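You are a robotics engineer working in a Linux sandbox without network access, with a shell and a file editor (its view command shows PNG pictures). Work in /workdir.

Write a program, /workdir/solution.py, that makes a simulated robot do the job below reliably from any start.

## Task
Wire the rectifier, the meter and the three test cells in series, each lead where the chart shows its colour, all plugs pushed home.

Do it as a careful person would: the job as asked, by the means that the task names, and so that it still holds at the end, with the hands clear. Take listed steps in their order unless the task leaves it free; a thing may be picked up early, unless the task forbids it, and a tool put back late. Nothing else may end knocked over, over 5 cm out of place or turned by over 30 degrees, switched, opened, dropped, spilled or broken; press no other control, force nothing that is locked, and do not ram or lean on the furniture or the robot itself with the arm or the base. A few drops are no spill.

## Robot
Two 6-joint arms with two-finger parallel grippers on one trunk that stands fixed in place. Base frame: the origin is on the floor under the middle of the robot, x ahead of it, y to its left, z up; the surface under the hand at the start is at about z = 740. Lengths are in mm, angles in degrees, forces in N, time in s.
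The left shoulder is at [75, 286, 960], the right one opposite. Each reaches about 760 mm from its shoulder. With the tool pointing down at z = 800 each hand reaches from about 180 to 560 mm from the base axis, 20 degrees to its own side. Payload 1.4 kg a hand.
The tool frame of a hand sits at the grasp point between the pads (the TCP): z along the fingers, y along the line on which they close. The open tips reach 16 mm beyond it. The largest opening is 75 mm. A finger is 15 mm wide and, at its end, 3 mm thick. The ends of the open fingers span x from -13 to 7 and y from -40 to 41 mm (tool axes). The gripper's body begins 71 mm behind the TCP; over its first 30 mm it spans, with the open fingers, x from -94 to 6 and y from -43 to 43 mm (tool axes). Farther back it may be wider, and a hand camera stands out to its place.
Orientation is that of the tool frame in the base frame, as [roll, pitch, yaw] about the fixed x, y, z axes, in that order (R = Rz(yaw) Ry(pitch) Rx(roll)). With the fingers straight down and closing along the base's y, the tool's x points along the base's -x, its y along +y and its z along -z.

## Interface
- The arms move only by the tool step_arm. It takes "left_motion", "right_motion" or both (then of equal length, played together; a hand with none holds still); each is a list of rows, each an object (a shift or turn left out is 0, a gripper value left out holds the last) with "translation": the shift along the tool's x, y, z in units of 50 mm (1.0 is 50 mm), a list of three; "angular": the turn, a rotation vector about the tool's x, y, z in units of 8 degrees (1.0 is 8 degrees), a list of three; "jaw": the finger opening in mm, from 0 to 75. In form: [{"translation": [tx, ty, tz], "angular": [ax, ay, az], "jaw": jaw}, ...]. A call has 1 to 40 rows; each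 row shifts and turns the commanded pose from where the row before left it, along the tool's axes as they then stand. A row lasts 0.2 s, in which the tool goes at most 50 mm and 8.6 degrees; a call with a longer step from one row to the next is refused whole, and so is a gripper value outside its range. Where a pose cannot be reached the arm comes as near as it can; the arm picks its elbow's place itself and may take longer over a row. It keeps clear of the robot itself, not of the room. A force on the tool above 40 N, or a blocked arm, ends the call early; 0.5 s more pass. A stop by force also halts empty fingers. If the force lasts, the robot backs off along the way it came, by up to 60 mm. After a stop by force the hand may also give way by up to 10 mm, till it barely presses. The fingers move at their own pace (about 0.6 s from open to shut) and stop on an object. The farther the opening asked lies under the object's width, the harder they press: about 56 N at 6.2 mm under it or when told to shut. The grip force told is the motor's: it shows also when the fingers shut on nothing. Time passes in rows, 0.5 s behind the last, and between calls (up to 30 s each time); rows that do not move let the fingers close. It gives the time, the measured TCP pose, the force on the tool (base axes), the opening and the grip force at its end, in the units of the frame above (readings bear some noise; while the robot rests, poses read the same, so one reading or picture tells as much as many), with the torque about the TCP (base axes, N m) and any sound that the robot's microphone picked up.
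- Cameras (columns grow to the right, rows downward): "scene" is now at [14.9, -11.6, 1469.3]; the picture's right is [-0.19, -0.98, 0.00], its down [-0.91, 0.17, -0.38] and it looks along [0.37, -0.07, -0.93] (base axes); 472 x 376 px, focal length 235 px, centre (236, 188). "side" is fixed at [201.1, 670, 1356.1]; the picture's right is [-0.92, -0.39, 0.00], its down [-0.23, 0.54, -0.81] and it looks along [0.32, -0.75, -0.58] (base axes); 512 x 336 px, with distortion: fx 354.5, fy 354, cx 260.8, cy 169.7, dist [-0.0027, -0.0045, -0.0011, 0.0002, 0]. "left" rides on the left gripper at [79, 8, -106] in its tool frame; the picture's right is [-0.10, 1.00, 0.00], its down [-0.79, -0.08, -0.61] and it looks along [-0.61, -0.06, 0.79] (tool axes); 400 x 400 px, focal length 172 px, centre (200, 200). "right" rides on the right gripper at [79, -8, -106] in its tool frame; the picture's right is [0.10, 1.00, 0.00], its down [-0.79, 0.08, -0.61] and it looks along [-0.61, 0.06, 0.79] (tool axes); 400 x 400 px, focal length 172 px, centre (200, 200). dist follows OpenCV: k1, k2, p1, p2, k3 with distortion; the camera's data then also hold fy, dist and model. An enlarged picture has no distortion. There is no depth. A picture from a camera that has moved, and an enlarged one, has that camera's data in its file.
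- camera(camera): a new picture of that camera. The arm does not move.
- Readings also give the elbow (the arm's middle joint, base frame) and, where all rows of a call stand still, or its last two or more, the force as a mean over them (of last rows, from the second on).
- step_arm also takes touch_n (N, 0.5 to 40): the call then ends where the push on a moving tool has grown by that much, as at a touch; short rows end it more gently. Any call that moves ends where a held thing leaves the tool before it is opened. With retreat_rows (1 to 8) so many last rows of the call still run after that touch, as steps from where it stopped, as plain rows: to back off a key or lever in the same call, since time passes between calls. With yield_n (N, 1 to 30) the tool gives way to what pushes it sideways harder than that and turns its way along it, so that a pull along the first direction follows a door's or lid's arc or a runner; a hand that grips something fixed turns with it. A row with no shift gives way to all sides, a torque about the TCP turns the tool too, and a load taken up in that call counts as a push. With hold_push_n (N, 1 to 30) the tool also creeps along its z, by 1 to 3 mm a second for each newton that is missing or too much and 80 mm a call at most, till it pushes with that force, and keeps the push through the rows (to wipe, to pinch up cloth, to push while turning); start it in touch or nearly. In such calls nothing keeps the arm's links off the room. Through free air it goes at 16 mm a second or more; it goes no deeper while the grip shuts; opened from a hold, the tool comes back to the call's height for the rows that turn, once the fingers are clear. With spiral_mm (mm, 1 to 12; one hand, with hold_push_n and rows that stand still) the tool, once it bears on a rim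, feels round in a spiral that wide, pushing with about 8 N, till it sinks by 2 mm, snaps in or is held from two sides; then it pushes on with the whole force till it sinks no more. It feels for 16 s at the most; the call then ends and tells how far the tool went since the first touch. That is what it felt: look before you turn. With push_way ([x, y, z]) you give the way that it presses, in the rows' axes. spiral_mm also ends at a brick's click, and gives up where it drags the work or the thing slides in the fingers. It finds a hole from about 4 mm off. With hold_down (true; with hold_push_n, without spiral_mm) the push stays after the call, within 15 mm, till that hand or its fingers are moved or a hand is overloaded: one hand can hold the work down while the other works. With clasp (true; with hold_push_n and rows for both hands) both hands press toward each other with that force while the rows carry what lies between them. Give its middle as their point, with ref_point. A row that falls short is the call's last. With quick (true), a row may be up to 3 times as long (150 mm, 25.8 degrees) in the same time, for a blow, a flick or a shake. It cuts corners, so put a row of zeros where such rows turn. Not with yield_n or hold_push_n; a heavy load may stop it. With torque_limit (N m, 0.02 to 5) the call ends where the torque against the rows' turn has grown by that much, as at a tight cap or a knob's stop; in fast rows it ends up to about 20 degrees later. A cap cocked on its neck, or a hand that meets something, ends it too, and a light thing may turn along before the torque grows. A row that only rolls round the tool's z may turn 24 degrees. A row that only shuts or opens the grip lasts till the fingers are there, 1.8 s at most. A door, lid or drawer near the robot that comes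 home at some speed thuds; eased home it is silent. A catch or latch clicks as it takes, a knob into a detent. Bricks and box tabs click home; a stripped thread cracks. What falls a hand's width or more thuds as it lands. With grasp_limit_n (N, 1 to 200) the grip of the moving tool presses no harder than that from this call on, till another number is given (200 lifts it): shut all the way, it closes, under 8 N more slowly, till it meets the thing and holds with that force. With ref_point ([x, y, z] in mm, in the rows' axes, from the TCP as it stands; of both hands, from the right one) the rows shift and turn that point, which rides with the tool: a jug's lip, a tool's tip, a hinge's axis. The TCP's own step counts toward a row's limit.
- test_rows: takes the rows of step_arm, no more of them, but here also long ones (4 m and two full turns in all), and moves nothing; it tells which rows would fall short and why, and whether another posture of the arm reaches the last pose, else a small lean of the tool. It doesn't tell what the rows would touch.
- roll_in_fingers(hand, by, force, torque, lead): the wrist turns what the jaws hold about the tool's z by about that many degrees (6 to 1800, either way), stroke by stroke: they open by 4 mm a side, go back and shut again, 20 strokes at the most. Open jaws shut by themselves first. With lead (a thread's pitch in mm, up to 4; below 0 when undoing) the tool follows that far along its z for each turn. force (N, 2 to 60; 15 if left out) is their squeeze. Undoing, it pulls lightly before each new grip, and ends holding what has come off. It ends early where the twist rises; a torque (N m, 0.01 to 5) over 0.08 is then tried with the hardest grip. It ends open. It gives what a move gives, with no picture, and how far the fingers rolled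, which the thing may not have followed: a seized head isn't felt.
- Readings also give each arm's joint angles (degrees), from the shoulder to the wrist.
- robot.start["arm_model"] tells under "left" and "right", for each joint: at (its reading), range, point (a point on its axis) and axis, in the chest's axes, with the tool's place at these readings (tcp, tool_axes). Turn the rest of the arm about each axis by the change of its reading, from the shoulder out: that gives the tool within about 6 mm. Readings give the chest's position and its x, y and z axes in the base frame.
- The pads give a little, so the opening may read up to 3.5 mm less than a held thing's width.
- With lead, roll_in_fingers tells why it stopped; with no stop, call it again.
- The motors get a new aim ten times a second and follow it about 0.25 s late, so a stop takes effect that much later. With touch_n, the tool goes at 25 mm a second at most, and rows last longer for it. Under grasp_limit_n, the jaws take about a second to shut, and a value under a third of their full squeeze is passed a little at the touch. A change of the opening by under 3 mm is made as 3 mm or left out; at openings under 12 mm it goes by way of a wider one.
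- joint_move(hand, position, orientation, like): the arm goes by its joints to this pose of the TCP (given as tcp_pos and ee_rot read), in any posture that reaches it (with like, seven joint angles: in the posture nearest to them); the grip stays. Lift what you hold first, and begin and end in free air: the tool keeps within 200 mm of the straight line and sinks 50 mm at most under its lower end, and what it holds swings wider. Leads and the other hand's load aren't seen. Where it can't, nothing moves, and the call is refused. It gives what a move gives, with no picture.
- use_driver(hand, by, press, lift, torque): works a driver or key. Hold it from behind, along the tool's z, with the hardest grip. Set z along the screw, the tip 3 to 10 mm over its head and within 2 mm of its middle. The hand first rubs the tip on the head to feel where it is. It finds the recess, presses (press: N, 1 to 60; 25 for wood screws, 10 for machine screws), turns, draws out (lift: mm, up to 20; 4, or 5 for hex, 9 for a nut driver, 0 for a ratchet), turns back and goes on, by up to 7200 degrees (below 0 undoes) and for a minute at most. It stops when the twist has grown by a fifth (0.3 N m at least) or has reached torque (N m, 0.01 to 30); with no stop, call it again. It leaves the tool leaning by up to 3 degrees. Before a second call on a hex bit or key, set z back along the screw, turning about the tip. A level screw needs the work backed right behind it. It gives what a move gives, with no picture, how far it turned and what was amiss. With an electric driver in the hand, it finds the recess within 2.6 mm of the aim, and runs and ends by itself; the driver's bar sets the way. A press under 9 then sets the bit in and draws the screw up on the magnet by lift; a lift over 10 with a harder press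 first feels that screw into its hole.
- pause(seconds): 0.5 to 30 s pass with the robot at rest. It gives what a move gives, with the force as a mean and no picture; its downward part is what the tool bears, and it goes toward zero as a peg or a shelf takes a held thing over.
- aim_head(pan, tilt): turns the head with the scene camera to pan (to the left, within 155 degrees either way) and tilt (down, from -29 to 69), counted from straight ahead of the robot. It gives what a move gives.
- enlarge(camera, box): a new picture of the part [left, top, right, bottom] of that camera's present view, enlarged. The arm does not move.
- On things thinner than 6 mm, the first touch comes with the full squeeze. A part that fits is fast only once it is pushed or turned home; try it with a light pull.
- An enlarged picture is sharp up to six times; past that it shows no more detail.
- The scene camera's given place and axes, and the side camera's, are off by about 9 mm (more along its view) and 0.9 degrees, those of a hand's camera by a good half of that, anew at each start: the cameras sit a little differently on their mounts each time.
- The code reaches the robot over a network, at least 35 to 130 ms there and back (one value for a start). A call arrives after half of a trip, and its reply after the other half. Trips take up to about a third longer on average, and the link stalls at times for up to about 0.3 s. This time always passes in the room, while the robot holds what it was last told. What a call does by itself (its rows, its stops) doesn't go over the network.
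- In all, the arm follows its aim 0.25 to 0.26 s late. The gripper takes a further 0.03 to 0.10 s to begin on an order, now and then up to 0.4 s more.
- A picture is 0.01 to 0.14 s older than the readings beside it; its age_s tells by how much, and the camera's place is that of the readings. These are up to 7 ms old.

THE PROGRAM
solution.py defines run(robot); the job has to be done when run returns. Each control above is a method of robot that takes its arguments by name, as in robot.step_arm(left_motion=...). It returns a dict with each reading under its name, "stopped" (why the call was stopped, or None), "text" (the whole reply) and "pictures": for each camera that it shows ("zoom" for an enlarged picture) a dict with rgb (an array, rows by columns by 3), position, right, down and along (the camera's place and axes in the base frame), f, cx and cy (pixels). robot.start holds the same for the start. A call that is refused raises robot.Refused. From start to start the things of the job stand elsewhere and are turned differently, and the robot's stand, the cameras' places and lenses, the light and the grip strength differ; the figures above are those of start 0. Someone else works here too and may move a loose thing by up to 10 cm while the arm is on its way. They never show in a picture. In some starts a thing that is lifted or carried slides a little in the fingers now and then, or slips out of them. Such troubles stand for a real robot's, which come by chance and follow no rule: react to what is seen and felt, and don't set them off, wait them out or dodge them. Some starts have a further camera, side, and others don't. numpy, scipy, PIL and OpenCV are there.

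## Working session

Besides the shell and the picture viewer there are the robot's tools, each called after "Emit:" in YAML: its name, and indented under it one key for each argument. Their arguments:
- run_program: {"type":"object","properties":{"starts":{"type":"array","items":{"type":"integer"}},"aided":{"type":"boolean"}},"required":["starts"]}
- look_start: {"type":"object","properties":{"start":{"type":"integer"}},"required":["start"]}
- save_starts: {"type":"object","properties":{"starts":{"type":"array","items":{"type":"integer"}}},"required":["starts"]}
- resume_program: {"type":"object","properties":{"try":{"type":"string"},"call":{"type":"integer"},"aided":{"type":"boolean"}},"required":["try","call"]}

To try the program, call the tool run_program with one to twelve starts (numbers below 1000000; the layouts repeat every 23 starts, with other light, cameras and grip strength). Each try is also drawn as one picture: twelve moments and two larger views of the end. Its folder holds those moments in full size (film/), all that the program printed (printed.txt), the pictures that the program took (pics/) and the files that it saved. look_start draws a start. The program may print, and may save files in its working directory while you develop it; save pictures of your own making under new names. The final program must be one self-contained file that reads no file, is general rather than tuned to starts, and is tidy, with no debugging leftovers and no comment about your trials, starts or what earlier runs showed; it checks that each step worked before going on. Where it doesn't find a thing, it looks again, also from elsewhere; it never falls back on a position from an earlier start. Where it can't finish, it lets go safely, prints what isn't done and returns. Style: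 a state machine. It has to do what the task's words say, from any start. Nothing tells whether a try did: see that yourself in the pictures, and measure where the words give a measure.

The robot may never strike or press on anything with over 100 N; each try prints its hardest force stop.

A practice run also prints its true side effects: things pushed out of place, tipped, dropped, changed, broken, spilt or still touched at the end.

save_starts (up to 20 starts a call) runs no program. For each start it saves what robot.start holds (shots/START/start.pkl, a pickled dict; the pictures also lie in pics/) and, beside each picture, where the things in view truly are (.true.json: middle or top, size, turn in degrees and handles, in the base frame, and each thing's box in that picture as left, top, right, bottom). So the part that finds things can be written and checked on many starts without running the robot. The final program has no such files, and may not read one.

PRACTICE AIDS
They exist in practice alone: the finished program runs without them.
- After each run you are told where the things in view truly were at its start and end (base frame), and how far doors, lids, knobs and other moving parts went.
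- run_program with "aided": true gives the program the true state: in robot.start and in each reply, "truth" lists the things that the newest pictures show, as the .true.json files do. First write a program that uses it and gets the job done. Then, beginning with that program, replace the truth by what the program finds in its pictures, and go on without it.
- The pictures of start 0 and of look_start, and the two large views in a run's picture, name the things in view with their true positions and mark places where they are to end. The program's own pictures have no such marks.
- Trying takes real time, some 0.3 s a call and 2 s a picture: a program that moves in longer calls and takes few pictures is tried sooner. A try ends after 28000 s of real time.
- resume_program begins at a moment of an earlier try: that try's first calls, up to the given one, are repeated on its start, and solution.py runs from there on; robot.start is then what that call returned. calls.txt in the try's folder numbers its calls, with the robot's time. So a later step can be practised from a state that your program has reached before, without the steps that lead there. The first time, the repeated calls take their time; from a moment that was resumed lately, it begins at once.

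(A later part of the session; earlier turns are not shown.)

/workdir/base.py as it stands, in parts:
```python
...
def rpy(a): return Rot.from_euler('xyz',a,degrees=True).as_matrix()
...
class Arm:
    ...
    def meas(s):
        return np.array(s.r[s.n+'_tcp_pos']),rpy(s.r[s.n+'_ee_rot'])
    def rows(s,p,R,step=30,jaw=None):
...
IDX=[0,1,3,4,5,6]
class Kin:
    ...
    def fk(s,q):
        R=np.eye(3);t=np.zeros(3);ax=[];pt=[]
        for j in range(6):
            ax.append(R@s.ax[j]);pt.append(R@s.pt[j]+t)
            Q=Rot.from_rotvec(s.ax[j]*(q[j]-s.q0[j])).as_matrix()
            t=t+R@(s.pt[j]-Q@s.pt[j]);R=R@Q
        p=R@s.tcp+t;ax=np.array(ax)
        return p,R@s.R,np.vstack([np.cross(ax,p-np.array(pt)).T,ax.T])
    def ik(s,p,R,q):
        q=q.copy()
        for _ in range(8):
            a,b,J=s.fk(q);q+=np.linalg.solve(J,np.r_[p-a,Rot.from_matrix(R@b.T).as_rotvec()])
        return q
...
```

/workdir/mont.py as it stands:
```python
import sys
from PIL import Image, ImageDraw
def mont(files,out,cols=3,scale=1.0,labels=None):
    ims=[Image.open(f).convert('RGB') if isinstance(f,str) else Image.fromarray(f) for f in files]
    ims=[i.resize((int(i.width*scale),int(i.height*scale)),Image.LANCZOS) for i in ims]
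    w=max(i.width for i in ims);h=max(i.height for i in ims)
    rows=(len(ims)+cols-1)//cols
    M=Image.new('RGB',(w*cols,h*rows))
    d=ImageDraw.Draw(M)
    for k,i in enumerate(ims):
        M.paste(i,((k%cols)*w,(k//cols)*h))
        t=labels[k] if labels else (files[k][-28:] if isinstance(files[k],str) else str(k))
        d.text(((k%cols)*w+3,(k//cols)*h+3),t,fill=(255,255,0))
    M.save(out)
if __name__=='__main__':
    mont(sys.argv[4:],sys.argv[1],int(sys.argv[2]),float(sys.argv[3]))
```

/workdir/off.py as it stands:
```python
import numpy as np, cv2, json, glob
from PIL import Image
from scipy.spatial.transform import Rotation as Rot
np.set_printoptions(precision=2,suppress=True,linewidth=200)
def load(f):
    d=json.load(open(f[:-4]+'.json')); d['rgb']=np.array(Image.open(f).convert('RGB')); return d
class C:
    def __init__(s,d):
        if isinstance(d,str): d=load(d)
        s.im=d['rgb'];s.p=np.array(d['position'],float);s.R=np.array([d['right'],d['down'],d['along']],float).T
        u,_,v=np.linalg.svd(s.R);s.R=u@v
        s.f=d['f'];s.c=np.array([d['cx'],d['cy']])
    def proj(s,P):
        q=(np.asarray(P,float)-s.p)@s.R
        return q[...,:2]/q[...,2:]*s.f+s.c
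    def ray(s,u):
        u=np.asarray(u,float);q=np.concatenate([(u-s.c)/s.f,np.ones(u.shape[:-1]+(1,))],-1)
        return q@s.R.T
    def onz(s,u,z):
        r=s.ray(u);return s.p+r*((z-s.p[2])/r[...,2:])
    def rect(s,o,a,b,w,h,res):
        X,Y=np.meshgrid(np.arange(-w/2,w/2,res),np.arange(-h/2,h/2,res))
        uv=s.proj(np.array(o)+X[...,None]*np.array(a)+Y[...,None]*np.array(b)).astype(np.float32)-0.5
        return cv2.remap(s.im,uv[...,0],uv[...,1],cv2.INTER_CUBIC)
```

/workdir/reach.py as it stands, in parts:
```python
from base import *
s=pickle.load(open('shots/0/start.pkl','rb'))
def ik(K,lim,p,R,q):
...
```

```bash
cd /workdir && cat runs/014_start100/log.txt | cut -c1-700; cat > t2.py <<'E'
import pickle,json
from off import *
from mont import mont
ims=[]
for s in range(100,112):
    log,am,T=pickle.load(open(f'runs/014_start{s}/log.pkl','rb'))
    acc=None
    for i in (0,1,2,3):
        c=C(log[i][3]);im=c.rect([400,-80,746],[0,-1,0],[-1,0,0],1300,560,2)
        acc=im if acc is None else np.where(im.max(2,keepdims=True)>0,im,acc)
    ims.append(acc)
mont(ims,'v/a.png',3,1)
E
python3 t2.py
```

```text
[239, 413, 758] 41 38 0.3224964141845703 {'stopped': None, 'text': "left hand would fall short: row 1 (row 1: the arm would meet the robot's body; short by 84.0 mm and 18.0 degrees; no clear posture reaches the last pose from here)", 'left hand would fall short': "row 1 (row 1: the arm would meet the robot's body; short by 84.0 mm and 18.0 degrees; no clear posture reaches the last pose from here)", 'pictures': {}}
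[306, 273, 758] 29 38 0.2558927536010742 {'stopped': None, 'text': "left hand would fall short: row 1 (row 1: the arm would meet the robot's body; short by 14.0 mm and 3.0 degrees; no clear posture reaches the last pose from here; it does with the tool turned by [-7.0, 13.0, 0.0] degrees about the base axes)", 'left hand would fall short': "row 1 (row 1: the arm would meet the robot's body; short by 14.0 mm and 3.0 degrees; no clear posture reaches the last pose from here; it does with the tool turned by [-7.0, 13.0, 0.0] degrees about the base axes)", 'pictures': {}}
[540, 0, 792] 0 38 0.22063088417053223 {'stopped': None, 'text': 'every row is in reach', 'every row is in reach': '', 'pictures': {}}
[540, -60, 792] 0 38 0.2638251781463623 {'stopped': None, 'text': 'every row is in reach', 'every row is in reach': '', 'pictures': {}}
[450, -70, 758] -26 38 0.25984764099121094 {'stopped': None, 'text': 'every row is in reach', 'every row is in reach': '', 'pictures': {}}
[400, 200, 758] 150 38 0.38590574264526367 {'stopped': None, 'text': 'left hand would fall short: row 1 (row 1: joint 6 at its end (1 is at the shoulder); short by 66.0 mm and 54.0 degrees; no clear posture reaches the last pose from here)', 'left hand would fall short': 'row 1 (row 1: joint 6 at its end (1 is at the shoulder); short by 66.0 mm and 54.0 degrees; no clear posture reaches the last pose from here)', 'pictures': {}}
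[400, 200, 1075] 0 38 0.2055349349975586 {'stopped': None, 'text': 'every row is in reach', 'every row is in reach': '', 'pictures': {}}
```

View /workdir/v/a.png

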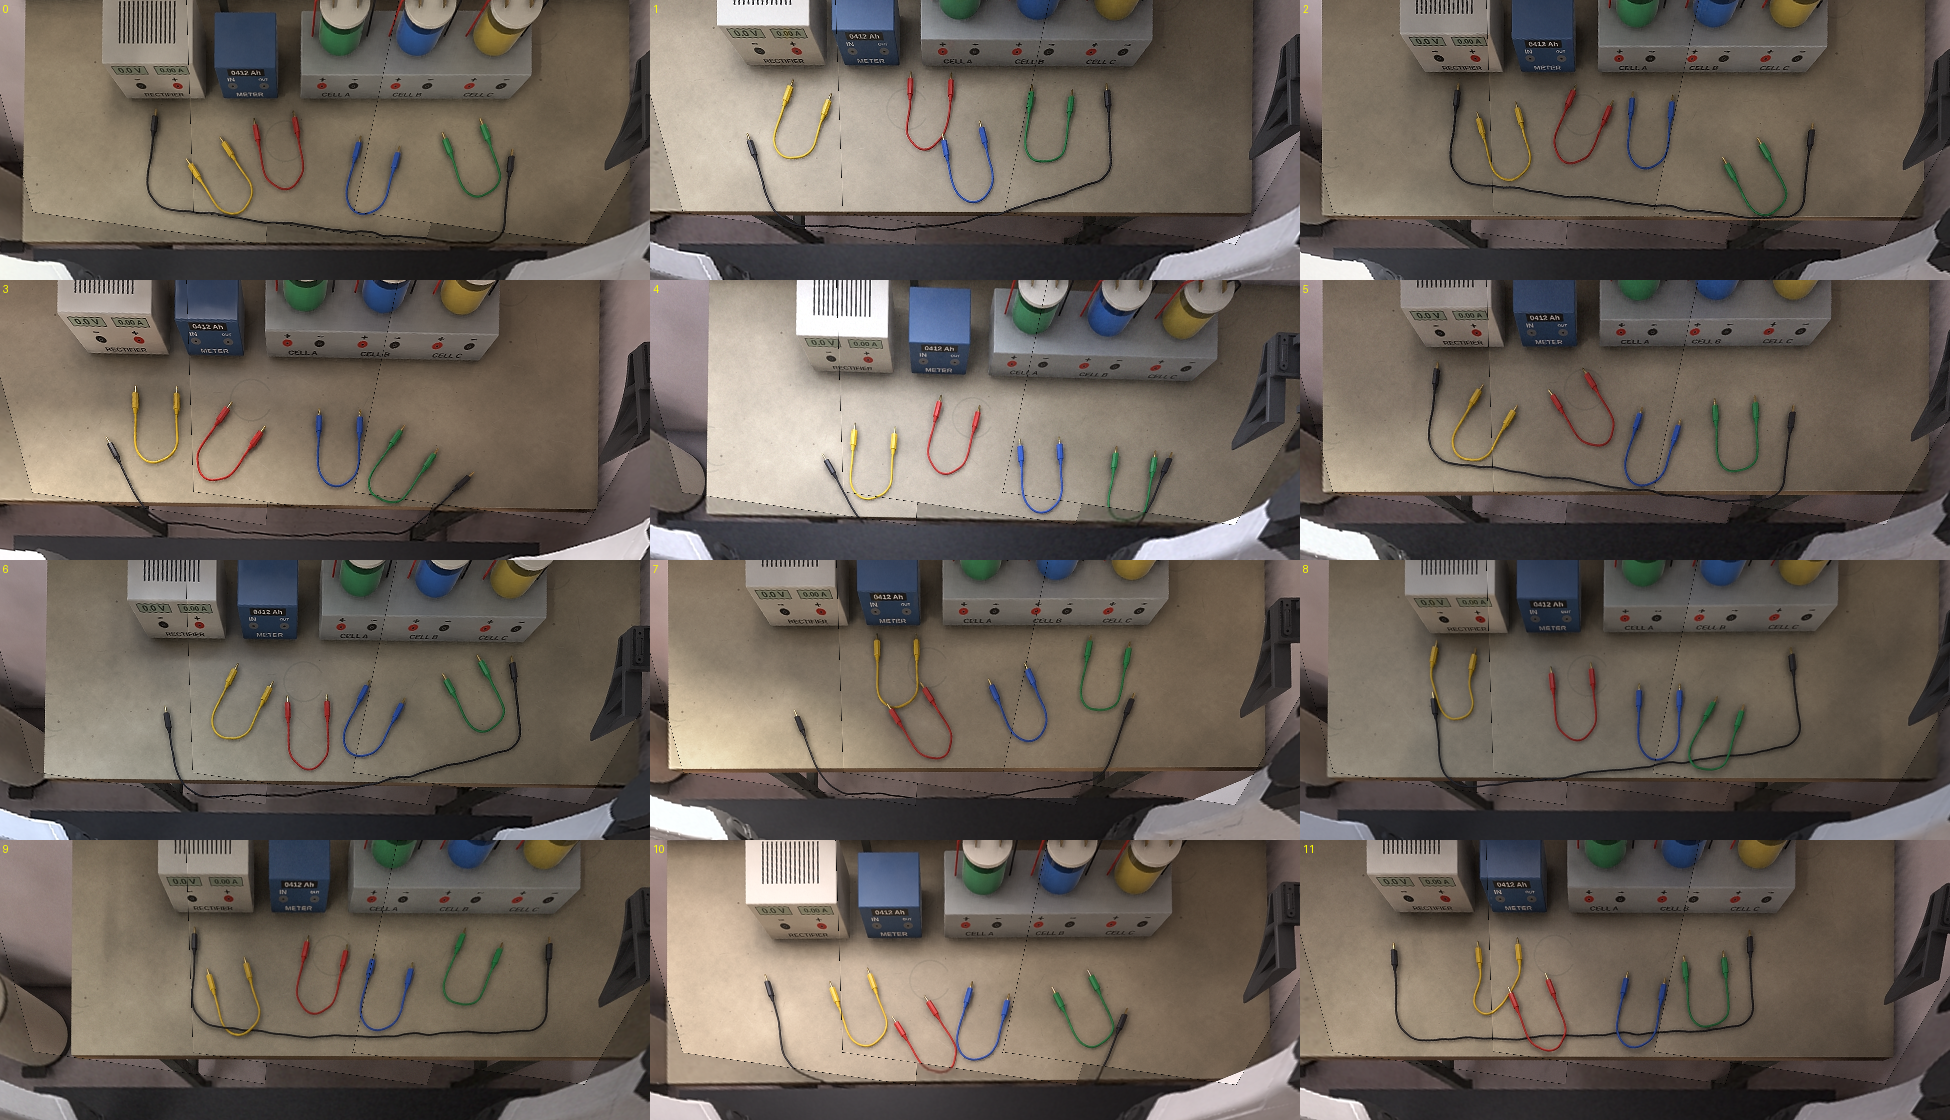

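```bash
cd /workdir
cat > t3.py <<'E'
import pickle,json
from off import *
from mont import mont
ims=[]
for s in (100,104,109):
    log,am,T=pickle.load(open(f'runs/014_start{s}/log.pkl','rb'))
    for i in (5,6,7,8):
        im=log[i][3]['rgb'];ims.append((255*(im/255.)**.6).astype(np.uint8))
print({k:v for k,v in log[5][3].items() if k!='rgb'})
mont(ims,'v/a.png',4,1.2)
E
python3 t3.py
```

```text
{'position': array([229.2, 308.3, 974.8]), 'right': array([0.1 , 0.99, 0.03]), 'down': array([ 0.53, -0.08,  0.85]), 'along': array([ 0.84, -0.07, -0.53]), 'f': 574.5, 'cx': 200.0, 'cy': 233.3, 'age_s': 0.045}
```

View /workdir/v/a.png

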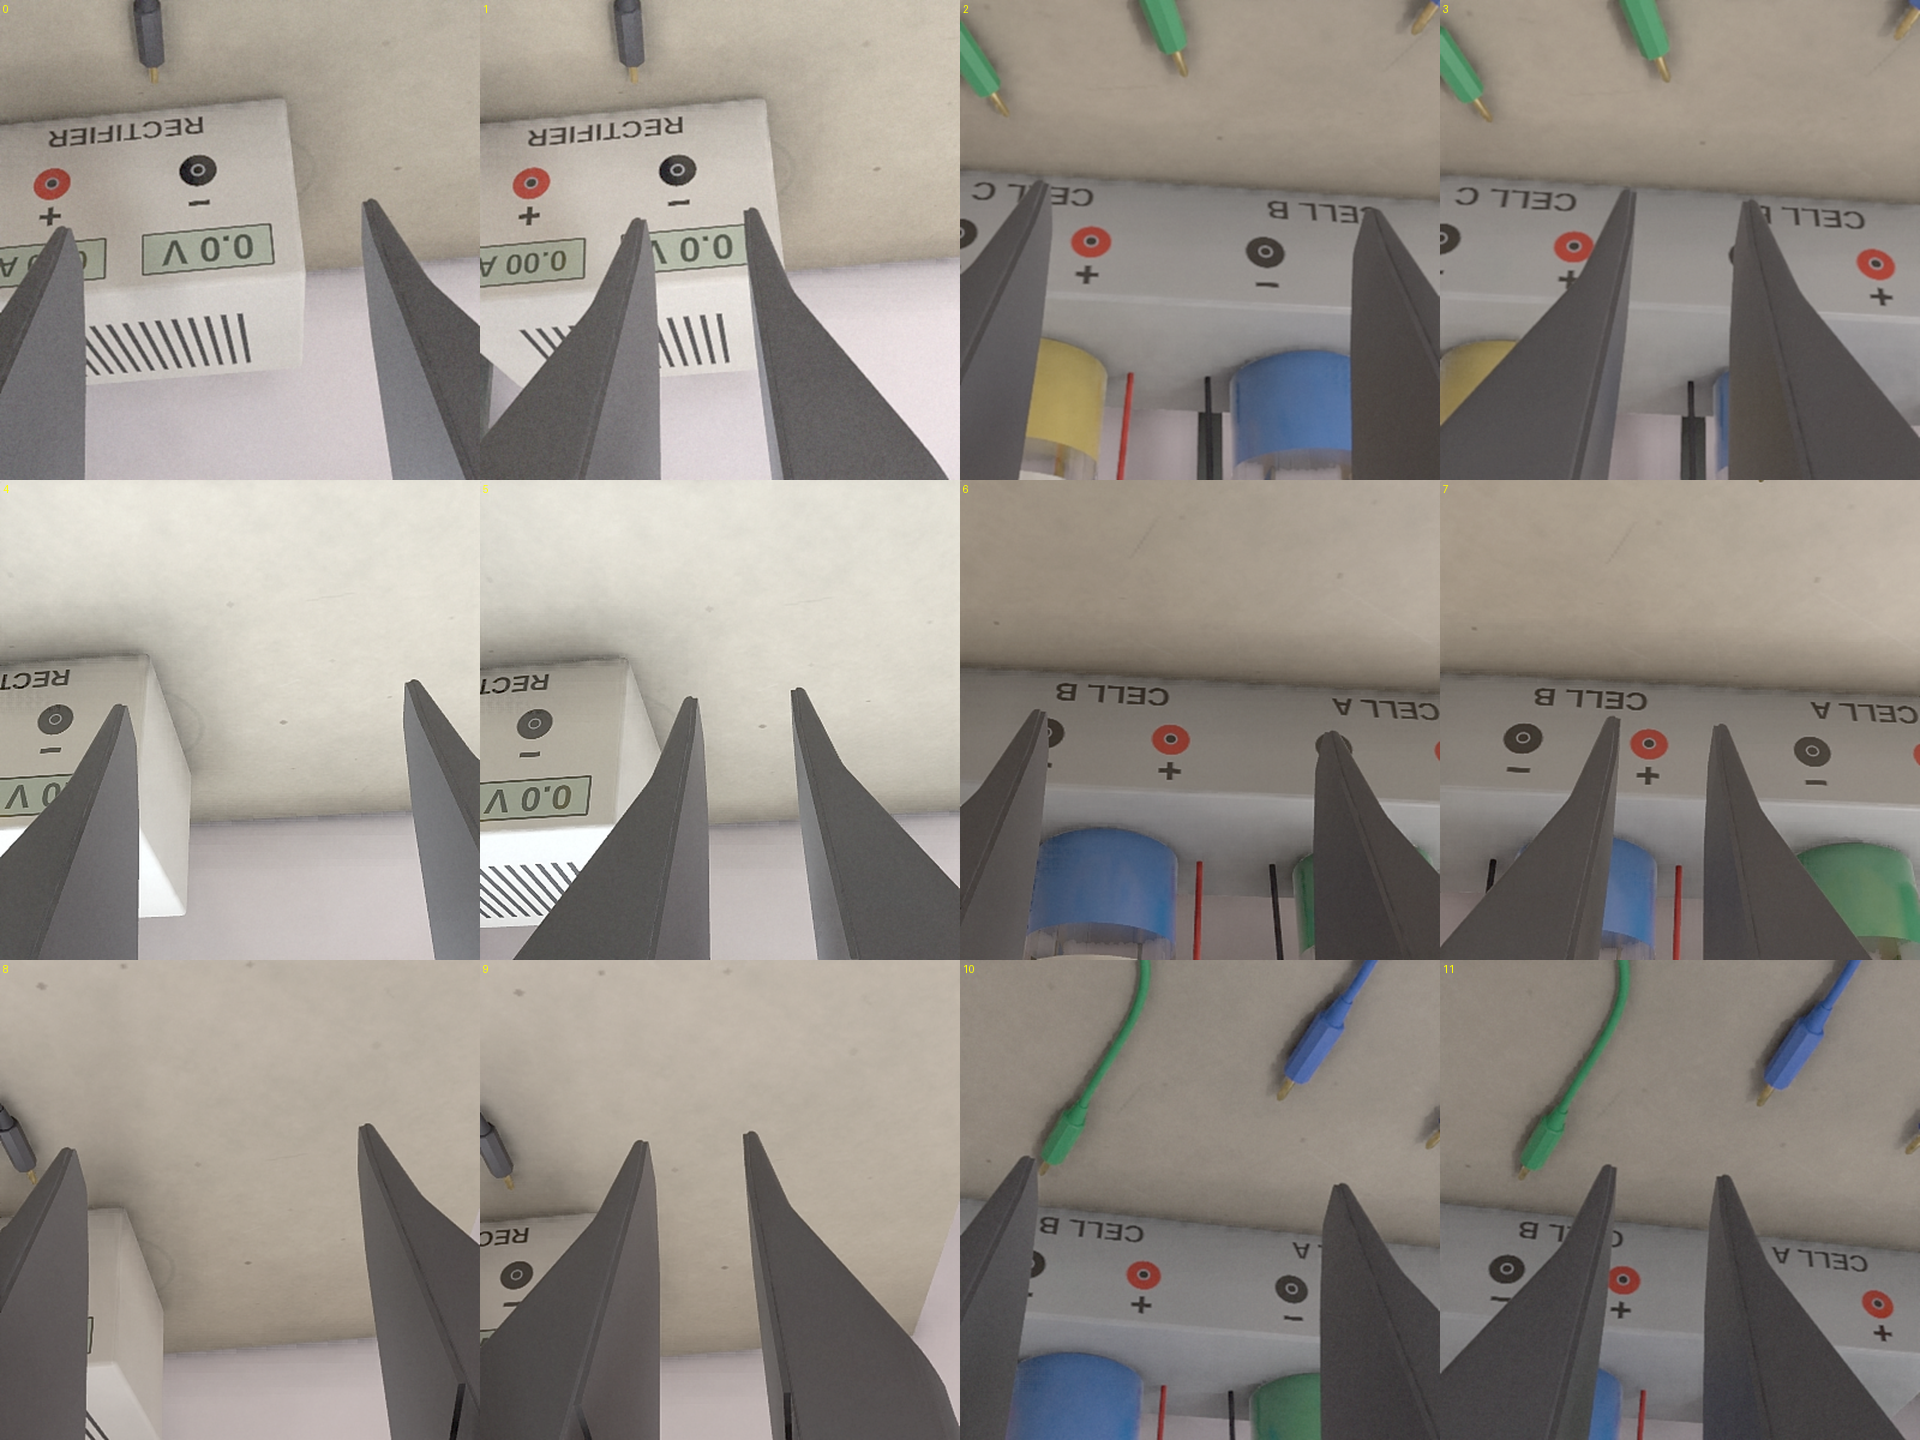

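```bash
cd /workdir && cat > t4.py <<'E'
import pickle,json
from off import *
from base import rpy
from mont import mont
from scipy.optimize import minimize
from scipy.ndimage import map_coordinates
def toolview(d,side,start):
    p=np.array(start[side+'_tcp_pos']);R=rpy(start[side+'_ee_rot']);c0=C(start['pictures'][side])
    c=C(d);c.p=R.T@(c0.p-p);c.R=R.T@c0.R;return c
if __name__=='__main__':
  st=pickle.load(open('shots/0/start.pkl','rb'))
  data=[]
  for s in range(100,112):
    log,am,T=pickle.load(open(f'runs/014_start{s}/log.pkl','rb'))
    for side,i in(('left',5),('right',7)):
        data.append([(toolview(log[i+k][3],side,st),w,cv2.GaussianBlur(np.log(log[i+k][3]['rgb'].max(2)+8.),(0,0),1.)) for k,w in((0,60),(1,20))])
  print(data[0][0][0].p,data[1][0][0].p)
  def outline(m):
    return np.array([[m[0],0,-30],[m[1],0,m[2]],[m[3],0,16],[6,0,16],[6,m[4],16],[6,m[5],m[6]],[6,m[7],-35]])
  NS=[14,4,4,3,12,12]
  def score(d,m,t,delta):
    o=outline(m);P=np.vstack([o[k]+(o[k+1]-o[k])*((np.arange(n)+.5)/n)[:,None] for k,n in enumerate(NS)]);D=np.repeat(np.diff(o,axis=0),NS,0);D/=np.linalg.norm(D,axis=1)[:,None]
    tot=0
    for c,w,V in d:
        for s in(1,-1):
            Q=(P+[0,w/2,0])*[1,s,1]-t;u=c.proj(Q);g=c.proj(Q+D*[1,s,1]*.1)-u;g/=np.linalg.norm(g,axis=1)[:,None];n=np.c_[g[:,1],-g[:,0]]*s
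            a=map_coordinates(V,(u+n*delta-.5).T[::-1],order=1,mode='nearest');b=map_coordinates(V,(u-n*delta-.5).T[::-1],order=1,mode='nearest')
            tot+=np.tanh((a-b)/.5).mean()
    return tot/4
  m=np.array([-50,-9,11,-5,2.5,8,-5,28.]);ts=[]
  import itertools
  for d in data:
    t=max((np.array(t,float) for t in itertools.product(range(-9,10,3),range(-9,10,2),range(-9,10,3))),key=lambda t:score(d,m,t,7))
    ts.append(t)
  for delta in(6,4,2.5,1.5,1.5):
    ts=[minimize(lambda t:-score(d,m,t,delta),t,method='Nelder-Mead',options=dict(initial_simplex=t+np.r_[np.zeros((1,3)),np.eye(3)],xatol=.05,fatol=1e-3)).x for d,t in zip(data,ts)]
    m=minimize(lambda m:-np.mean([score(d,m,t,delta) for d,t in zip(data[::2]+data[1::4],ts[::2]+ts[1::4])]),m,method='Nelder-Mead',options=dict(initial_simplex=m+np.r_[np.zeros((1,8)),np.eye(8)*1.5],xatol=.1,fatol=1e-3,maxfev=250)).x
    print(delta,m,np.mean(ts,0),np.std(ts,0),np.array([score(d,m,t,delta) for d,t in zip(data,ts)]))
  print(np.array(ts).T)
  ims=[]
  for d,t in list(zip(data,ts))[:6]:
    for c,w,V in d:
        im=(255*(c.im/255.)**.6).astype(np.uint8)
        for s in(1,-1): cv2.polylines(im,[np.int32((c.proj((outline(m)+[0,w/2,0])*[1,s,1]-t)-.5)*16)],False,(255,0,0),1,cv2.LINE_AA,4)
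        ims.append(im)
  mont(ims,'v/a.png',4,1.2)
E
time python3 t4.py
```

```text
[  79.     7.4 -106.2] [  78.7   -8.  -106.4]
6 [-41.  -12.5  11.4  -6.    3.8   5.7  -0.7  18.1] [1.5 0.8 4.3] [5.1 2.8 6.3] [0.8 0.8 0.7 0.8 0.8 0.6 0.6 0.7 0.9 0.6 0.6 0.6 0.7 0.7 0.6 0.7 0.8 0.8 0.8 0.8 0.9 0.7 0.7 0.8]
4 [-38.7 -12.4  10.7  -5.8   3.6   5.6  -1.3  18.1] [1.9 0.9 3. ] [4.9 2.8 6. ] [0.8 0.7 0.7 0.7 0.7 0.6 0.5 0.6 0.8 0.7 0.6 0.7 0.7 0.7 0.6 0.7 0.7 0.7 0.8 0.8 0.8 0.7 0.7 0.7]
2.5 [-36.7 -13.   10.6  -5.4   3.4   6.4  -4.9  18.1] [1.9 0.9 2.7] [4.9 2.8 5.7] [0.7 0.6 0.6 0.6 0.7 0.6 0.4 0.5 0.8 0.6 0.5 0.6 0.7 0.6 0.5 0.7 0.7 0.6 0.7 0.7 0.8 0.6 0.6 0.6]
1.5 [-36.  -12.8  10.1  -5.7   3.2   7.2  -8.   18.2] [2.  0.8 2.3] [4.9 2.8 5.8] [0.6 0.5 0.6 0.6 0.6 0.5 0.3 0.4 0.7 0.5 0.4 0.6 0.5 0.6 0.5 0.6 0.6 0.5 0.7 0.6 0.7 0.5 0.5 0.5]
1.5 [-35.2 -12.8   9.5  -5.2   3.1   7.2  -8.4  18.1] [2.1 0.8 1.7] [4.9 2.8 5.7] [0.6 0.6 0.6 0.6 0.6 0.5 0.3 0.5 0.7 0.6 0.4 0.6 0.5 0.6 0.5 0.6 0.6 0.5 0.7 0.6 0.7 0.5 0.6 0.5]
[[ 1.9 -5.6  4.4  8.6 10.2  1.1  8.2  0.7  6.6 11.3  2.3  6.5 -6.1  2.9  1.4 -5.  -5.9  0.8 -1.7  1.   5.2  2.3  2.5 -3.1]
 [ 4.9 -0.7  3.3 -1.1 -1.5 -0.2  0.7 -4.  -4.9  2.   3.7  2.5  0.6 -0.2 -3.1 -2.9  2.1 -0.7  4.9  3.2  0.5  5.2  1.6  4. ]
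 [ 3.8 10.6 -7.9 -4.8  4.3  1.5 -3.9  4.9 -3.5  0.7  5.3  0.5 13.7 -3.3  2.9  8.1  1.8  6.2 -5.5  5.2 -9.3  3.9 -2.5  8.2]]
real	0m19.961s
user	0m19.350s
sys	0m0.227s
```

View /workdir/v/a.png

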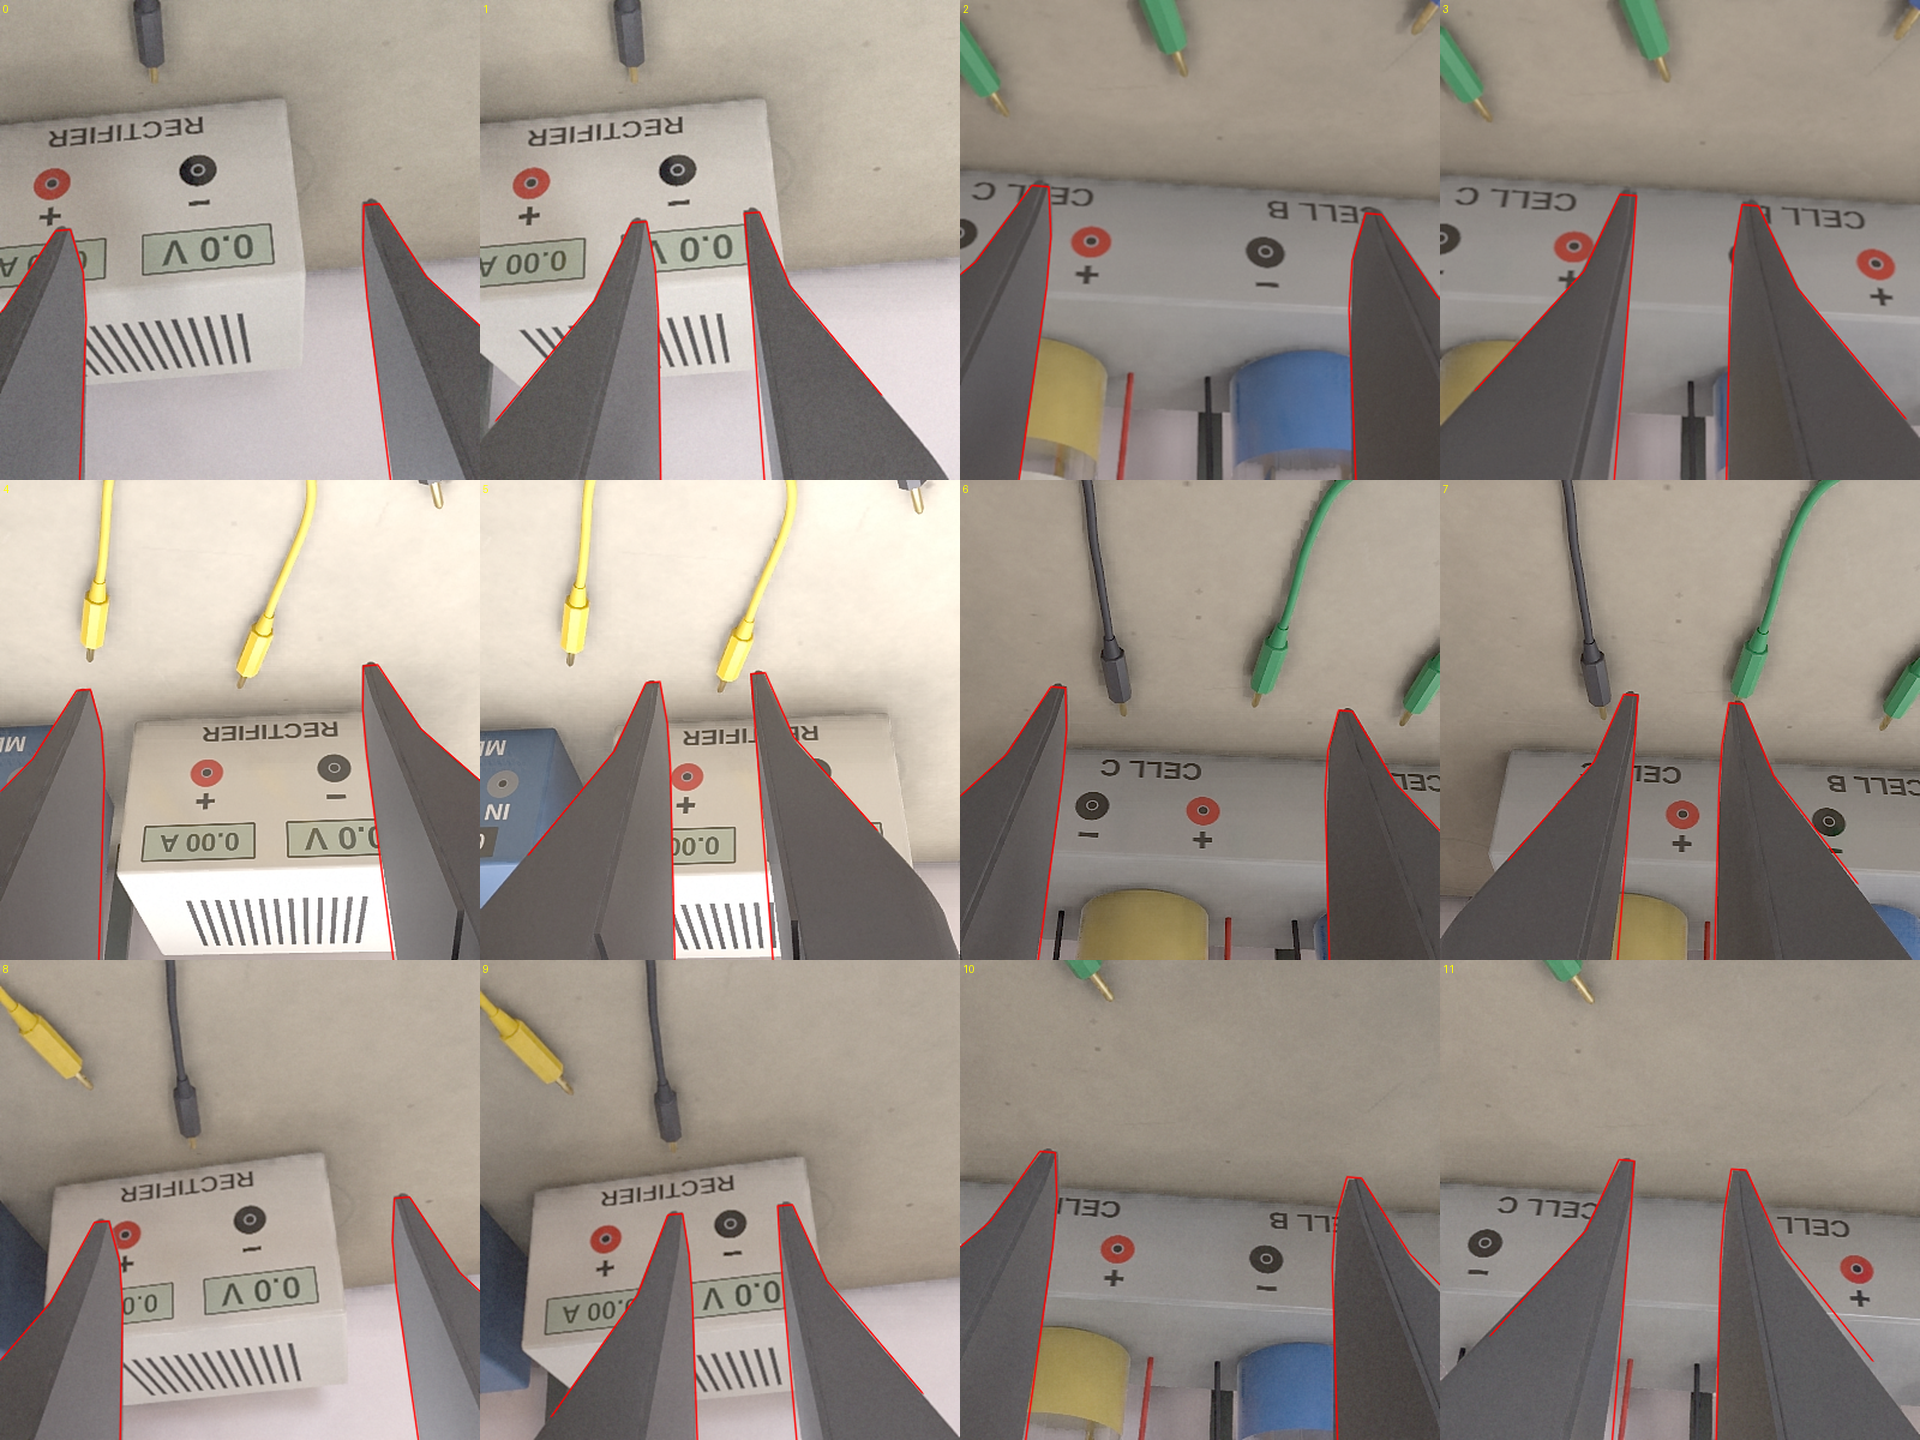

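```bash
cd /workdir && ls runs/010_start0 runs/008_start3; cat runs/010_start0/log*.txt | cut -c1-260 | head -40; cat runs/010_start0/printed.txt | cut -c1-260 | head -30; cat runs/008_start3/solution.py 2>/dev/null | tail -30; python3 -c "
import pickle;d=pickle.load(open('runs/008_start3/log.pkl','rb'));print(type(d),len(d));print(str(d[0])[:1200])"
```

```text
runs/008_start3:
calls.txt
film
film.png
log.pkl
pics
printed.txt
solution.py

runs/010_start0:
calls.txt
film
film.png
log.txt
pics
printed.txt
solution.py
  meas [445.2 106.9 790.5] rot [ 0.  -0.1  0.4] cmd-meas [ 1.4  1.8 -0.1] dq [-0.3  0.2 -0.3  0.3  0.  -0.1] F [-5.7, 4.6, 2.0] None []
  meas [445.7 107.8 790.8] rot [-0.1 -0.1  0.4] cmd-meas [0.9 1.4 0.5] dq [-0.2  0.  -0.3  0.4 -0.1 -0.3] F [-2.1, 0.7, 0.5] None []
  meas [444.9 108.7 790.3] rot [0.  0.3 0. ] cmd-meas [1.4 0.3 1.7] dq [-0.  -0.1 -0.3  0.3  0.2 -0.2] F [-0.4, 1.4, -0.3] None []
  meas [446.4 107.5 791.9] rot [-0.1  0.1  0. ] cmd-meas [0.1 0.8 1.1] dq [ 0.  -0.2  0.1  0.1  0.3 -0.2] F [3.9, -2.4, -0.7] None []
  meas [445.3 108.4 790.6] rot [ 0.   0.3 -0. ] cmd-meas [ 0.4 -0.1  2.4] dq [ 0.2 -0.4  0.1  0.   0.5 -0.1] F [1.1, -0.4, -0.7] None []
  meas [445.2 108.3 790.9] rot [0.3 0.1 0. ] cmd-meas [ 0.4 -0.5  2.9] dq [ 0.1 -0.5  0.2 -0.1  0.2 -0. ] F [0.7, -1.5, 0.0] None []
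  meas [444.5 109.1 791.3] rot [0.3 0.1 0. ] cmd-meas [ 1.1 -1.8  3.1] dq [ 0.2 -0.4  0.  -0.2  0.1  0.1] F [2.6, -2.0, -1.5] None []
  meas [444.7 109.1 791.6] rot [0.2 0.2 0.1] cmd-meas [ 1.4 -2.9  3.2] dq [ 0.3 -0.3  0.  -0.4  0.1  0. ] F [-2.7, 0.9, 0.2] None []
  meas [445.3 107.4 792.5] rot [ 0.1 -0.  -0. ] cmd-meas [ 1.1 -2.2  2.4] dq [ 0.2 -0.3  0.1 -0.5  0.1  0.1] F [-1.2, 0.9, -0.4] None []
  meas [445.4 107.4 792.6] rot [ 0.1 -0.  -0. ] cmd-meas [ 0.9 -2.1  1.9] dq [ 0.2 -0.3  0.3 -0.7  0.   0.1] F [-0.2, 0.5, 1.0] None []
  meas [445.4 106.5 792.6] rot [-0.2 -0.3 -0.2] cmd-meas [ 0.8 -1.   1.3] dq [ 0.1 -0.1  0.  -0.2  0.1  0.2] F [5.8, -3.5, -1.8] None []
  meas [444.5 107.8 791.3] rot [-0.1 -0.  -0.1] cmd-meas [ 1.6 -1.6  2. ] dq [ 0.1 -0.1 -0.2 -0.1  0.2  0.2] F [-2.8, 2.0, -0.6] None []
placed 11 [-0.3  1.3 -1. ]
   TIP [491. 112. 779.] -90.0 90 [774.0, 785.0]
F 0 adv 3
  meas [446.9 106.7 793.1] rot [-0.2 -0.1 -0.1] cmd-meas [ 2.2 -0.4  0.2] dq [-0.1  0.2 -0.2 -0.3  0.1  0.1] F [-2.1, 1.2, 0.0] None []
   TIP [493. 111. 781.] -90.0 90 [775.0, 787.0]
F 2 adv 4.399999999999864
  meas [448.2 107.3 794. ] rot [-0.3 -0.1  0.2] cmd-meas [14.7 -3.3  8.2] dq [-0.2  0.2 -0.8 -2.6  0.9 -0.2] F [0.5, -1.0, -0.6] None []
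   TIP [493. 110. 781.] -90.0 90 [776.0, 787.0]
F 4 adv 5.699999999999875
  meas [450.3 106.8 793.1] rot [-0.2 -0.3  0.3] cmd-meas [26.  -4.6 18.5] dq [-0.6 -0.4 -1.2 -4.5  1.4 -0.3] F [-8.7, 5.8, 1.1] None []
   TIP [495. 110. 780.] -90.0 90 [774.0, 786.0]
F 6 adv 7.799999999999898
  meas [453.1 107.4 792.7] rot [ 0.  -0.7  0.4] cmd-meas [37.  -6.7 28.8] dq [-0.9 -0.7 -1.9 -6.1  1.9 -0.3] F [-6.6, 0.6, 0.4] None []
   TIP [497. 110. 780.] -90.0 90 [774.0, 786.0]
F 8 adv 10.599999999999909
  meas [458.  107.7 793. ] rot [-0.1 -1.1  0.6] cmd-meas [46.3 -7.9 39.1] dq [-1.1 -1.1 -2.3 -7.8  2.5 -0.3] F [-12.8, 2.8, 0.4] None []
   TIP [502.  110.  780.5] -90.0 91 [774.0, 786.0]
F 10 adv 15.499999999999886
  meas [460.3 108.3 793.4] rot [-0.2 -0.8  0.4] cmd-meas [60.  -8.6 49.9] dq [ -1.4  -0.9  -3.3 -10.1   3.6  -0.3] F [-17.7, 4.1, 1.8] None []
   TIP [503. 110. 780.] -90.0 90 [774.0, 786.0]
F 12 adv 17.799999999999898
  meas [461.4 108.5 794.3] rot [ 0.  -0.6  0.3] cmd-meas [71.7 -8.8 60.6] dq [ -1.7  -0.9  -3.8 -12.8   4.4  -0.3] F [-16.7, 2.7, -2.7] None []
   TIP [504. 110. 780.] -90.0 90 [774.0, 786.0]
F 14 adv 18.899999999999864
  meas [466.  108.9 795.2] rot [-0.2 -1.1  0.5] cmd-meas [78.4 -9.  71.7] dq [ -1.8  -1.3  -4.  -14.5   5.2  -0.3] F [-18.5, 2.2, -1.8] None ['heard: snap']
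   TIP [508.  110.  779.5] -90.0 89 [774.0, 787.0]
F 16 adv 20
  meas [466.7 109.  795.5] rot [-0.2 -0.8  0.5] cmd-meas [88.4 -8.6 83.9] dq [ -2.   -1.6  -4.3 -17.2   6.1  -0.3] F [-18.7, 3.6, 3.1] None []
        s.p=np.array(p,float);s.R=R
        s.show(time.time()-t)
        return s.r
    def show(s,t=0):
        mp,mR=s.meas()
        print(s.n,'t',s.r['time'],'cmd',s.p,'err',mp-s.p,'rerr',np.degrees(Rot.from_matrix(mR@s.R.T).as_rotvec()),'F',s.r[s.n+'_ft_force'],'w',s.r[s.n+'_gripper_width'],s.r[s.n+'_finger_force'],'J',s.r[s.n+'_joint angles'],'stop',s.r['stopped'],list(s.r.get('pictures',{})),'%.1fs'%t)
def plugs(r,col): return [t for t in r.get('truth',[]) if t['name']==col+' plug']
def still(n,jaw=None): return [dict(translation=[0,0,0],angular=[0,0,0],**({} if jaw is None else {'jaw':jaw})) for _ in range(n)]
def run(robot):
    rng=np.random.default_rng(1);log=[]
    for name,y in(('left',120),('right',-330)):
        A=Arm(robot,name)
        def rec(tag): log.append((name,tag,A.p.copy(),A.R.copy(),{k:v for k,v in A.r.items() if k.startswith(name) or k=='time'}))
        def seq(poses,tag):
            rows=[]
            for p,R in poses:
                rows+=A.rows(p,R,50);A.p=np.array(p,float);A.R=R
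            A.r=robot.step_arm(**{name+'_motion':rows});rec(tag)
        p0=np.array([400,y,830.]);R0=toolR(0,38)
        A.go(p0,R0,jaw=10);rec('go')
        for ax in range(3):
            for d in list(range(1,9))+list(range(7,-5,-1)):
                seq([(p0+np.eye(3)[ax]*d,R0)],'ramp%d'%ax)
            seq([(p0,R0)],'back')
        for k in range(25):
            seq([(p0+rng.normal(size=3)*6,Rot.from_rotvec(rng.normal(size=3)*0.03).as_matrix()@R0)],'rand')
        for k in range(3):
            A.r=robot.pause(seconds=2);rec('pause')
        A.go([300,np.sign(y)*400,950],toolR(0,20))
    pickle.dump((log,robot.start['arm_model']),open('log.pkl','wb'))
<class 'tuple'> 2
[('left', 'go', array([400., 120., 830.]), array([[-0.78801075,  0.        ,  0.61566148],
       [ 0.        ,  1.        ,  0.        ],
       [-0.61566148,  0.        , -0.78801075]]), {'time': 3.2, 'left_tcp_pos': [397.1, 122.7, 828.7], 'left_ee_rot': [179.7, 37.6, 179.5], 'left_ft_force': [-0.9, 2.3, 2.5], 'left_ft_torque': [-0.03, 0.18, -0.03], 'left_gripper_width': 10.1, 'left_finger_force': 0.0, 'left_joint angles': [33.3, 15.9, 0.0, 128.5, 2.8, 109.5, 27.1], 'left_elbow': [136.9, 249.0, 1214.0], "left joints allow a turn about the tool's z of": [150.0, -90.0]}), ('left', 'ramp0', array([401., 120., 830.]), array([[-0.78801075,  0.        ,  0.61566148],
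       [ 0.        ,  1.        ,  0.        ],
       [-0.61566148,  0.        , -0.78801075]]), {'time': 4.0, 'left_tcp_pos': [398.7, 121.7, 830.4], 'left_ee_rot': [180.0, 37.8, 179.7], 'left_ft_force': [-0.8, 1.6, 0.5], 'left_ft_torque': [-0.01, 0.0, -0.03], 'left_gripper_width': 10.1, 'left_finger_force': 0.2, 'left_joint angles': [33.2, 15.9, 0.0, 128.2, 2.9, 109.5, 27.1], 'left_elbow': [136.9, 249.0, 1214.0], "left joints allow a turn about the tool's z of": [150.0, -90.0]}), ('left', 'ramp0', array([402., 120., 830.
```

```bash
cd /workdir && cat > t5.py <<'E'
from base import *
np.set_printoptions(precision=2,suppress=True,linewidth=200)
from scipy.optimize import minimize
for s in (3,11):
  log,am=pickle.load(open(f'runs/008_start{s}/log.pkl','rb'))
  for side in('left','right'):
    K=Kin(am[side]);L=[l for l in log if l[0]==side and l[1]!='pause']
    qr=np.array([np.array(l[4][side+'_joint angles'])[IDX] for l in L])
    qm=np.degrees([K.ik(np.array(l[4][side+'_tcp_pos']),rpy(l[4][side+'_ee_rot']),np.radians(q)) for l,q in zip(L,qr)])
    qc=np.degrees([K.ik(l[2],l[3],np.radians(q)) for l,q in zip(L,qr)])
    print(s,side,'model-read',(qm-qr).mean(0),(qm-qr).std(0))
    res=[];par=[]
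    for j in range(6):
        f=lambda x:qm[1:,j]-np.clip(qm[:-1,j],qc[1:,j]+x[0]-x[1],qc[1:,j]+x[0]+x[1])
        x=minimize(lambda x:(f(x)**2).sum(),[np.mean(qm[:,j]-qc[:,j]),.2],method='Nelder-Mead').x;res.append(f(x));par.append(x)
    res=np.array(res).T;print(' bias,band',np.array(par).T.ravel(),'res',res.std(0))
    J=K.fk(np.radians(qm[0]))[2];c=np.radians(res)@J.T;tag=np.array([l[1] for l in L[1:]])
    print(' cart ramp',c[tag!='rand',:3].std(0),'rand',c[tag=='rand',:3].std(0),'rot',np.degrees(c[:,3:].std(0)),'lag1',[round(np.corrcoef(c[1:,k],c[:-1,k])[0,1],2) for k in range(3)])
    if s==3 and side=='left':
        for k in range(22,44): print(L[k][1],qc[k]-qc[0],qm[k]-qc[0],np.array(L[k][4][side+'_tcp_pos'])-L[k][2])
E
python3 t5.py
```

```text
3 left model-read [-0.01 -0.01  0.01 -0.    0.   -0.01] [0.04 0.03 0.05 0.06 0.05 0.05]
 bias,band [-0.02 -0.03  0.26 -0.32 -0.01 -0.18  0.14  0.34  0.29  0.27  0.29  0.17] res [0.11 0.11 0.14 0.14 0.12 0.11]
 cart ramp [0.52 0.45 0.59] rand [0.71 0.81 0.57] rot [0.11 0.11 0.11] lag1 [np.float64(0.28), np.float64(0.48), np.float64(0.19)]
ramp1 [-0.15 -0.1   0.15 -0.09 -0.08 -0.13] [-0.01 -0.25  0.56 -0.32 -0.03 -0.17] [-1.6  0.2 -0.7]
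ramp1 [-0.29 -0.21  0.3  -0.19 -0.16 -0.26] [-0.05 -0.27  0.56 -0.32 -0.05 -0.21] [-1.5 -0.6 -0.6]
ramp1 [-0.44 -0.31  0.46 -0.28 -0.24 -0.39] [-0.08 -0.26  0.61 -0.38 -0.07 -0.23] [-1.5 -1.4 -0.8]
ramp1 [-0.59 -0.41  0.61 -0.37 -0.32 -0.52] [-0.38 -0.25  0.84 -0.52 -0.09 -0.43] [-1.5  0.  -1.8]
ramp1 [-0.74 -0.51  0.76 -0.46 -0.4  -0.66] [-0.53 -0.29  0.91 -0.65 -0.04 -0.58] [-0.9  0.1 -1.7]
ramp1 [-0.89 -0.62  0.9  -0.55 -0.49 -0.79] [-0.69 -0.27  0.87 -0.56 -0.14 -0.77] [-0.6  0.  -1.8]
ramp1 [-1.04 -0.72  1.05 -0.64 -0.57 -0.92] [-0.97 -0.42  1.   -0.63 -0.29 -1.02] [-0.2  0.6 -1.5]
ramp1 [-1.19 -0.82  1.2  -0.73 -0.65 -1.05] [-1.08 -0.38  0.96 -0.77 -0.35 -1.08] [ 0.7 -0.2 -1.3]
ramp1 [-1.04 -0.72  1.05 -0.64 -0.57 -0.92] [-0.92 -0.41  1.05 -0.76 -0.22 -1.01] [-0.1  0.4 -1.5]
ramp1 [-0.89 -0.62  0.9  -0.55 -0.49 -0.79] [-0.88 -0.41  1.04 -0.74 -0.2  -0.97] [-0.2  1.2 -1.5]
ramp1 [-0.74 -0.51  0.76 -0.46 -0.4  -0.66] [-0.86 -0.45  1.05 -0.79 -0.33 -1.06] [-0.3  1.7 -1.3]
ramp1 [-0.59 -0.41  0.61 -0.37 -0.32 -0.52] [-0.67 -0.4   0.99 -0.73 -0.23 -0.89] [-0.7  1.7 -1.4]
ramp1 [-0.44 -0.31  0.46 -0.28 -0.24 -0.39] [-0.56 -0.46  1.02 -0.82 -0.25 -0.76] [-0.8  1.7 -1. ]
ramp1 [-0.29 -0.21  0.3  -0.19 -0.16 -0.26] [-0.34 -0.47  0.86 -0.77 -0.26 -0.64] [-0.7  0.8 -0.2]
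ramp1 [-0.15 -0.1   0.15 -0.09 -0.08 -0.13] [-0.21 -0.29  0.55 -0.71 -0.18 -0.48] [0.2 0.3 0.2]
ramp1 [-0.  0. -0. -0. -0. -0.] [-0.12 -0.3   0.44 -0.47 -0.17 -0.37] [-0.2  0.8  0.4]
ramp1 [ 0.15  0.1  -0.15  0.09  0.08  0.13] [ 0.05 -0.34  0.43 -0.42 -0.17 -0.23] [-0.8  0.7  0.6]
ramp1 [ 0.29  0.21 -0.31  0.19  0.16  0.26] [ 0.08 -0.28  0.26 -0.45 -0.2  -0.25] [0.  0.9 1.1]
ramp1 [ 0.44  0.31 -0.46  0.28  0.24  0.39] [ 0.33 -0.04  0.12 -0.33 -0.01  0.02] [-0.6  0.7  0.2]
ramp1 [ 0.58  0.42 -0.62  0.38  0.32  0.52] [ 0.42 -0.01 -0.12 -0.23 -0.01  0.05] [0.1 0.5 1.1]
back [-0.  0. -0. -0. -0. -0.] [ 0.18 -0.02 -0.08 -0.31 -0.08 -0.08] [ 0.8 -2.2  1. ]
ramp2 [ 0.   -0.15 -0.09  0.24  0.    0.  ] [ 0.17 -0.04 -0.05 -0.32 -0.09 -0.08] [ 0.7 -2.1  0. ]
3 right model-read [-0.01 -0.02 -0.01  0.   -0.02 -0.03] [0.04 0.05 0.05 0.07 0.05 0.04]
 bias,band [ 0.04  0.06 -0.08  0.16  0.08  0.01  0.17  0.31  0.27  0.27  0.34  0.2 ] res [0.11 0.1  0.12 0.14 0.15 0.09]
 cart ramp [0.43 0.43 0.39] rand [0.7  0.6  0.69] rot [0.1  0.11 0.1 ] lag1 [np.float64(0.16), np.float64(0.07), np.float64(0.06)]
11 left model-read [ 0.   -0.01 -0.02  0.05  0.01 -0.  ] [0.04 0.05 0.06 0.07 0.05 0.04]
 bias,band [-0.02  0.13  0.05  0.01  0.1   0.01  0.2   0.42  0.22  0.31  0.29  0.19] res [0.11 0.16 0.15 0.17 0.1  0.1 ]
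 cart ramp [0.48 0.59 0.53] rand [1.03 0.86 0.9 ] rot [0.09 0.11 0.09] lag1 [np.float64(0.46), np.float64(0.41), np.float64(0.4)]
11 right model-read [-0.01  0.03 -0.01 -0.02  0.    0.01] [0.04 0.04 0.05 0.06 0.06 0.04]
 bias,band [ 0.04  0.09 -0.15  0.13  0.06  0.11  0.18  0.38  0.24  0.44  0.25  0.25] res [0.14 0.19 0.19 0.16 0.13 0.11]
 cart ramp [0.76 0.4  0.61] rand [1.31 0.83 1.08] rot [0.09 0.16 0.1 ] lag1 [np.float64(0.32), np.float64(0.53), np.float64(0.55)]
```

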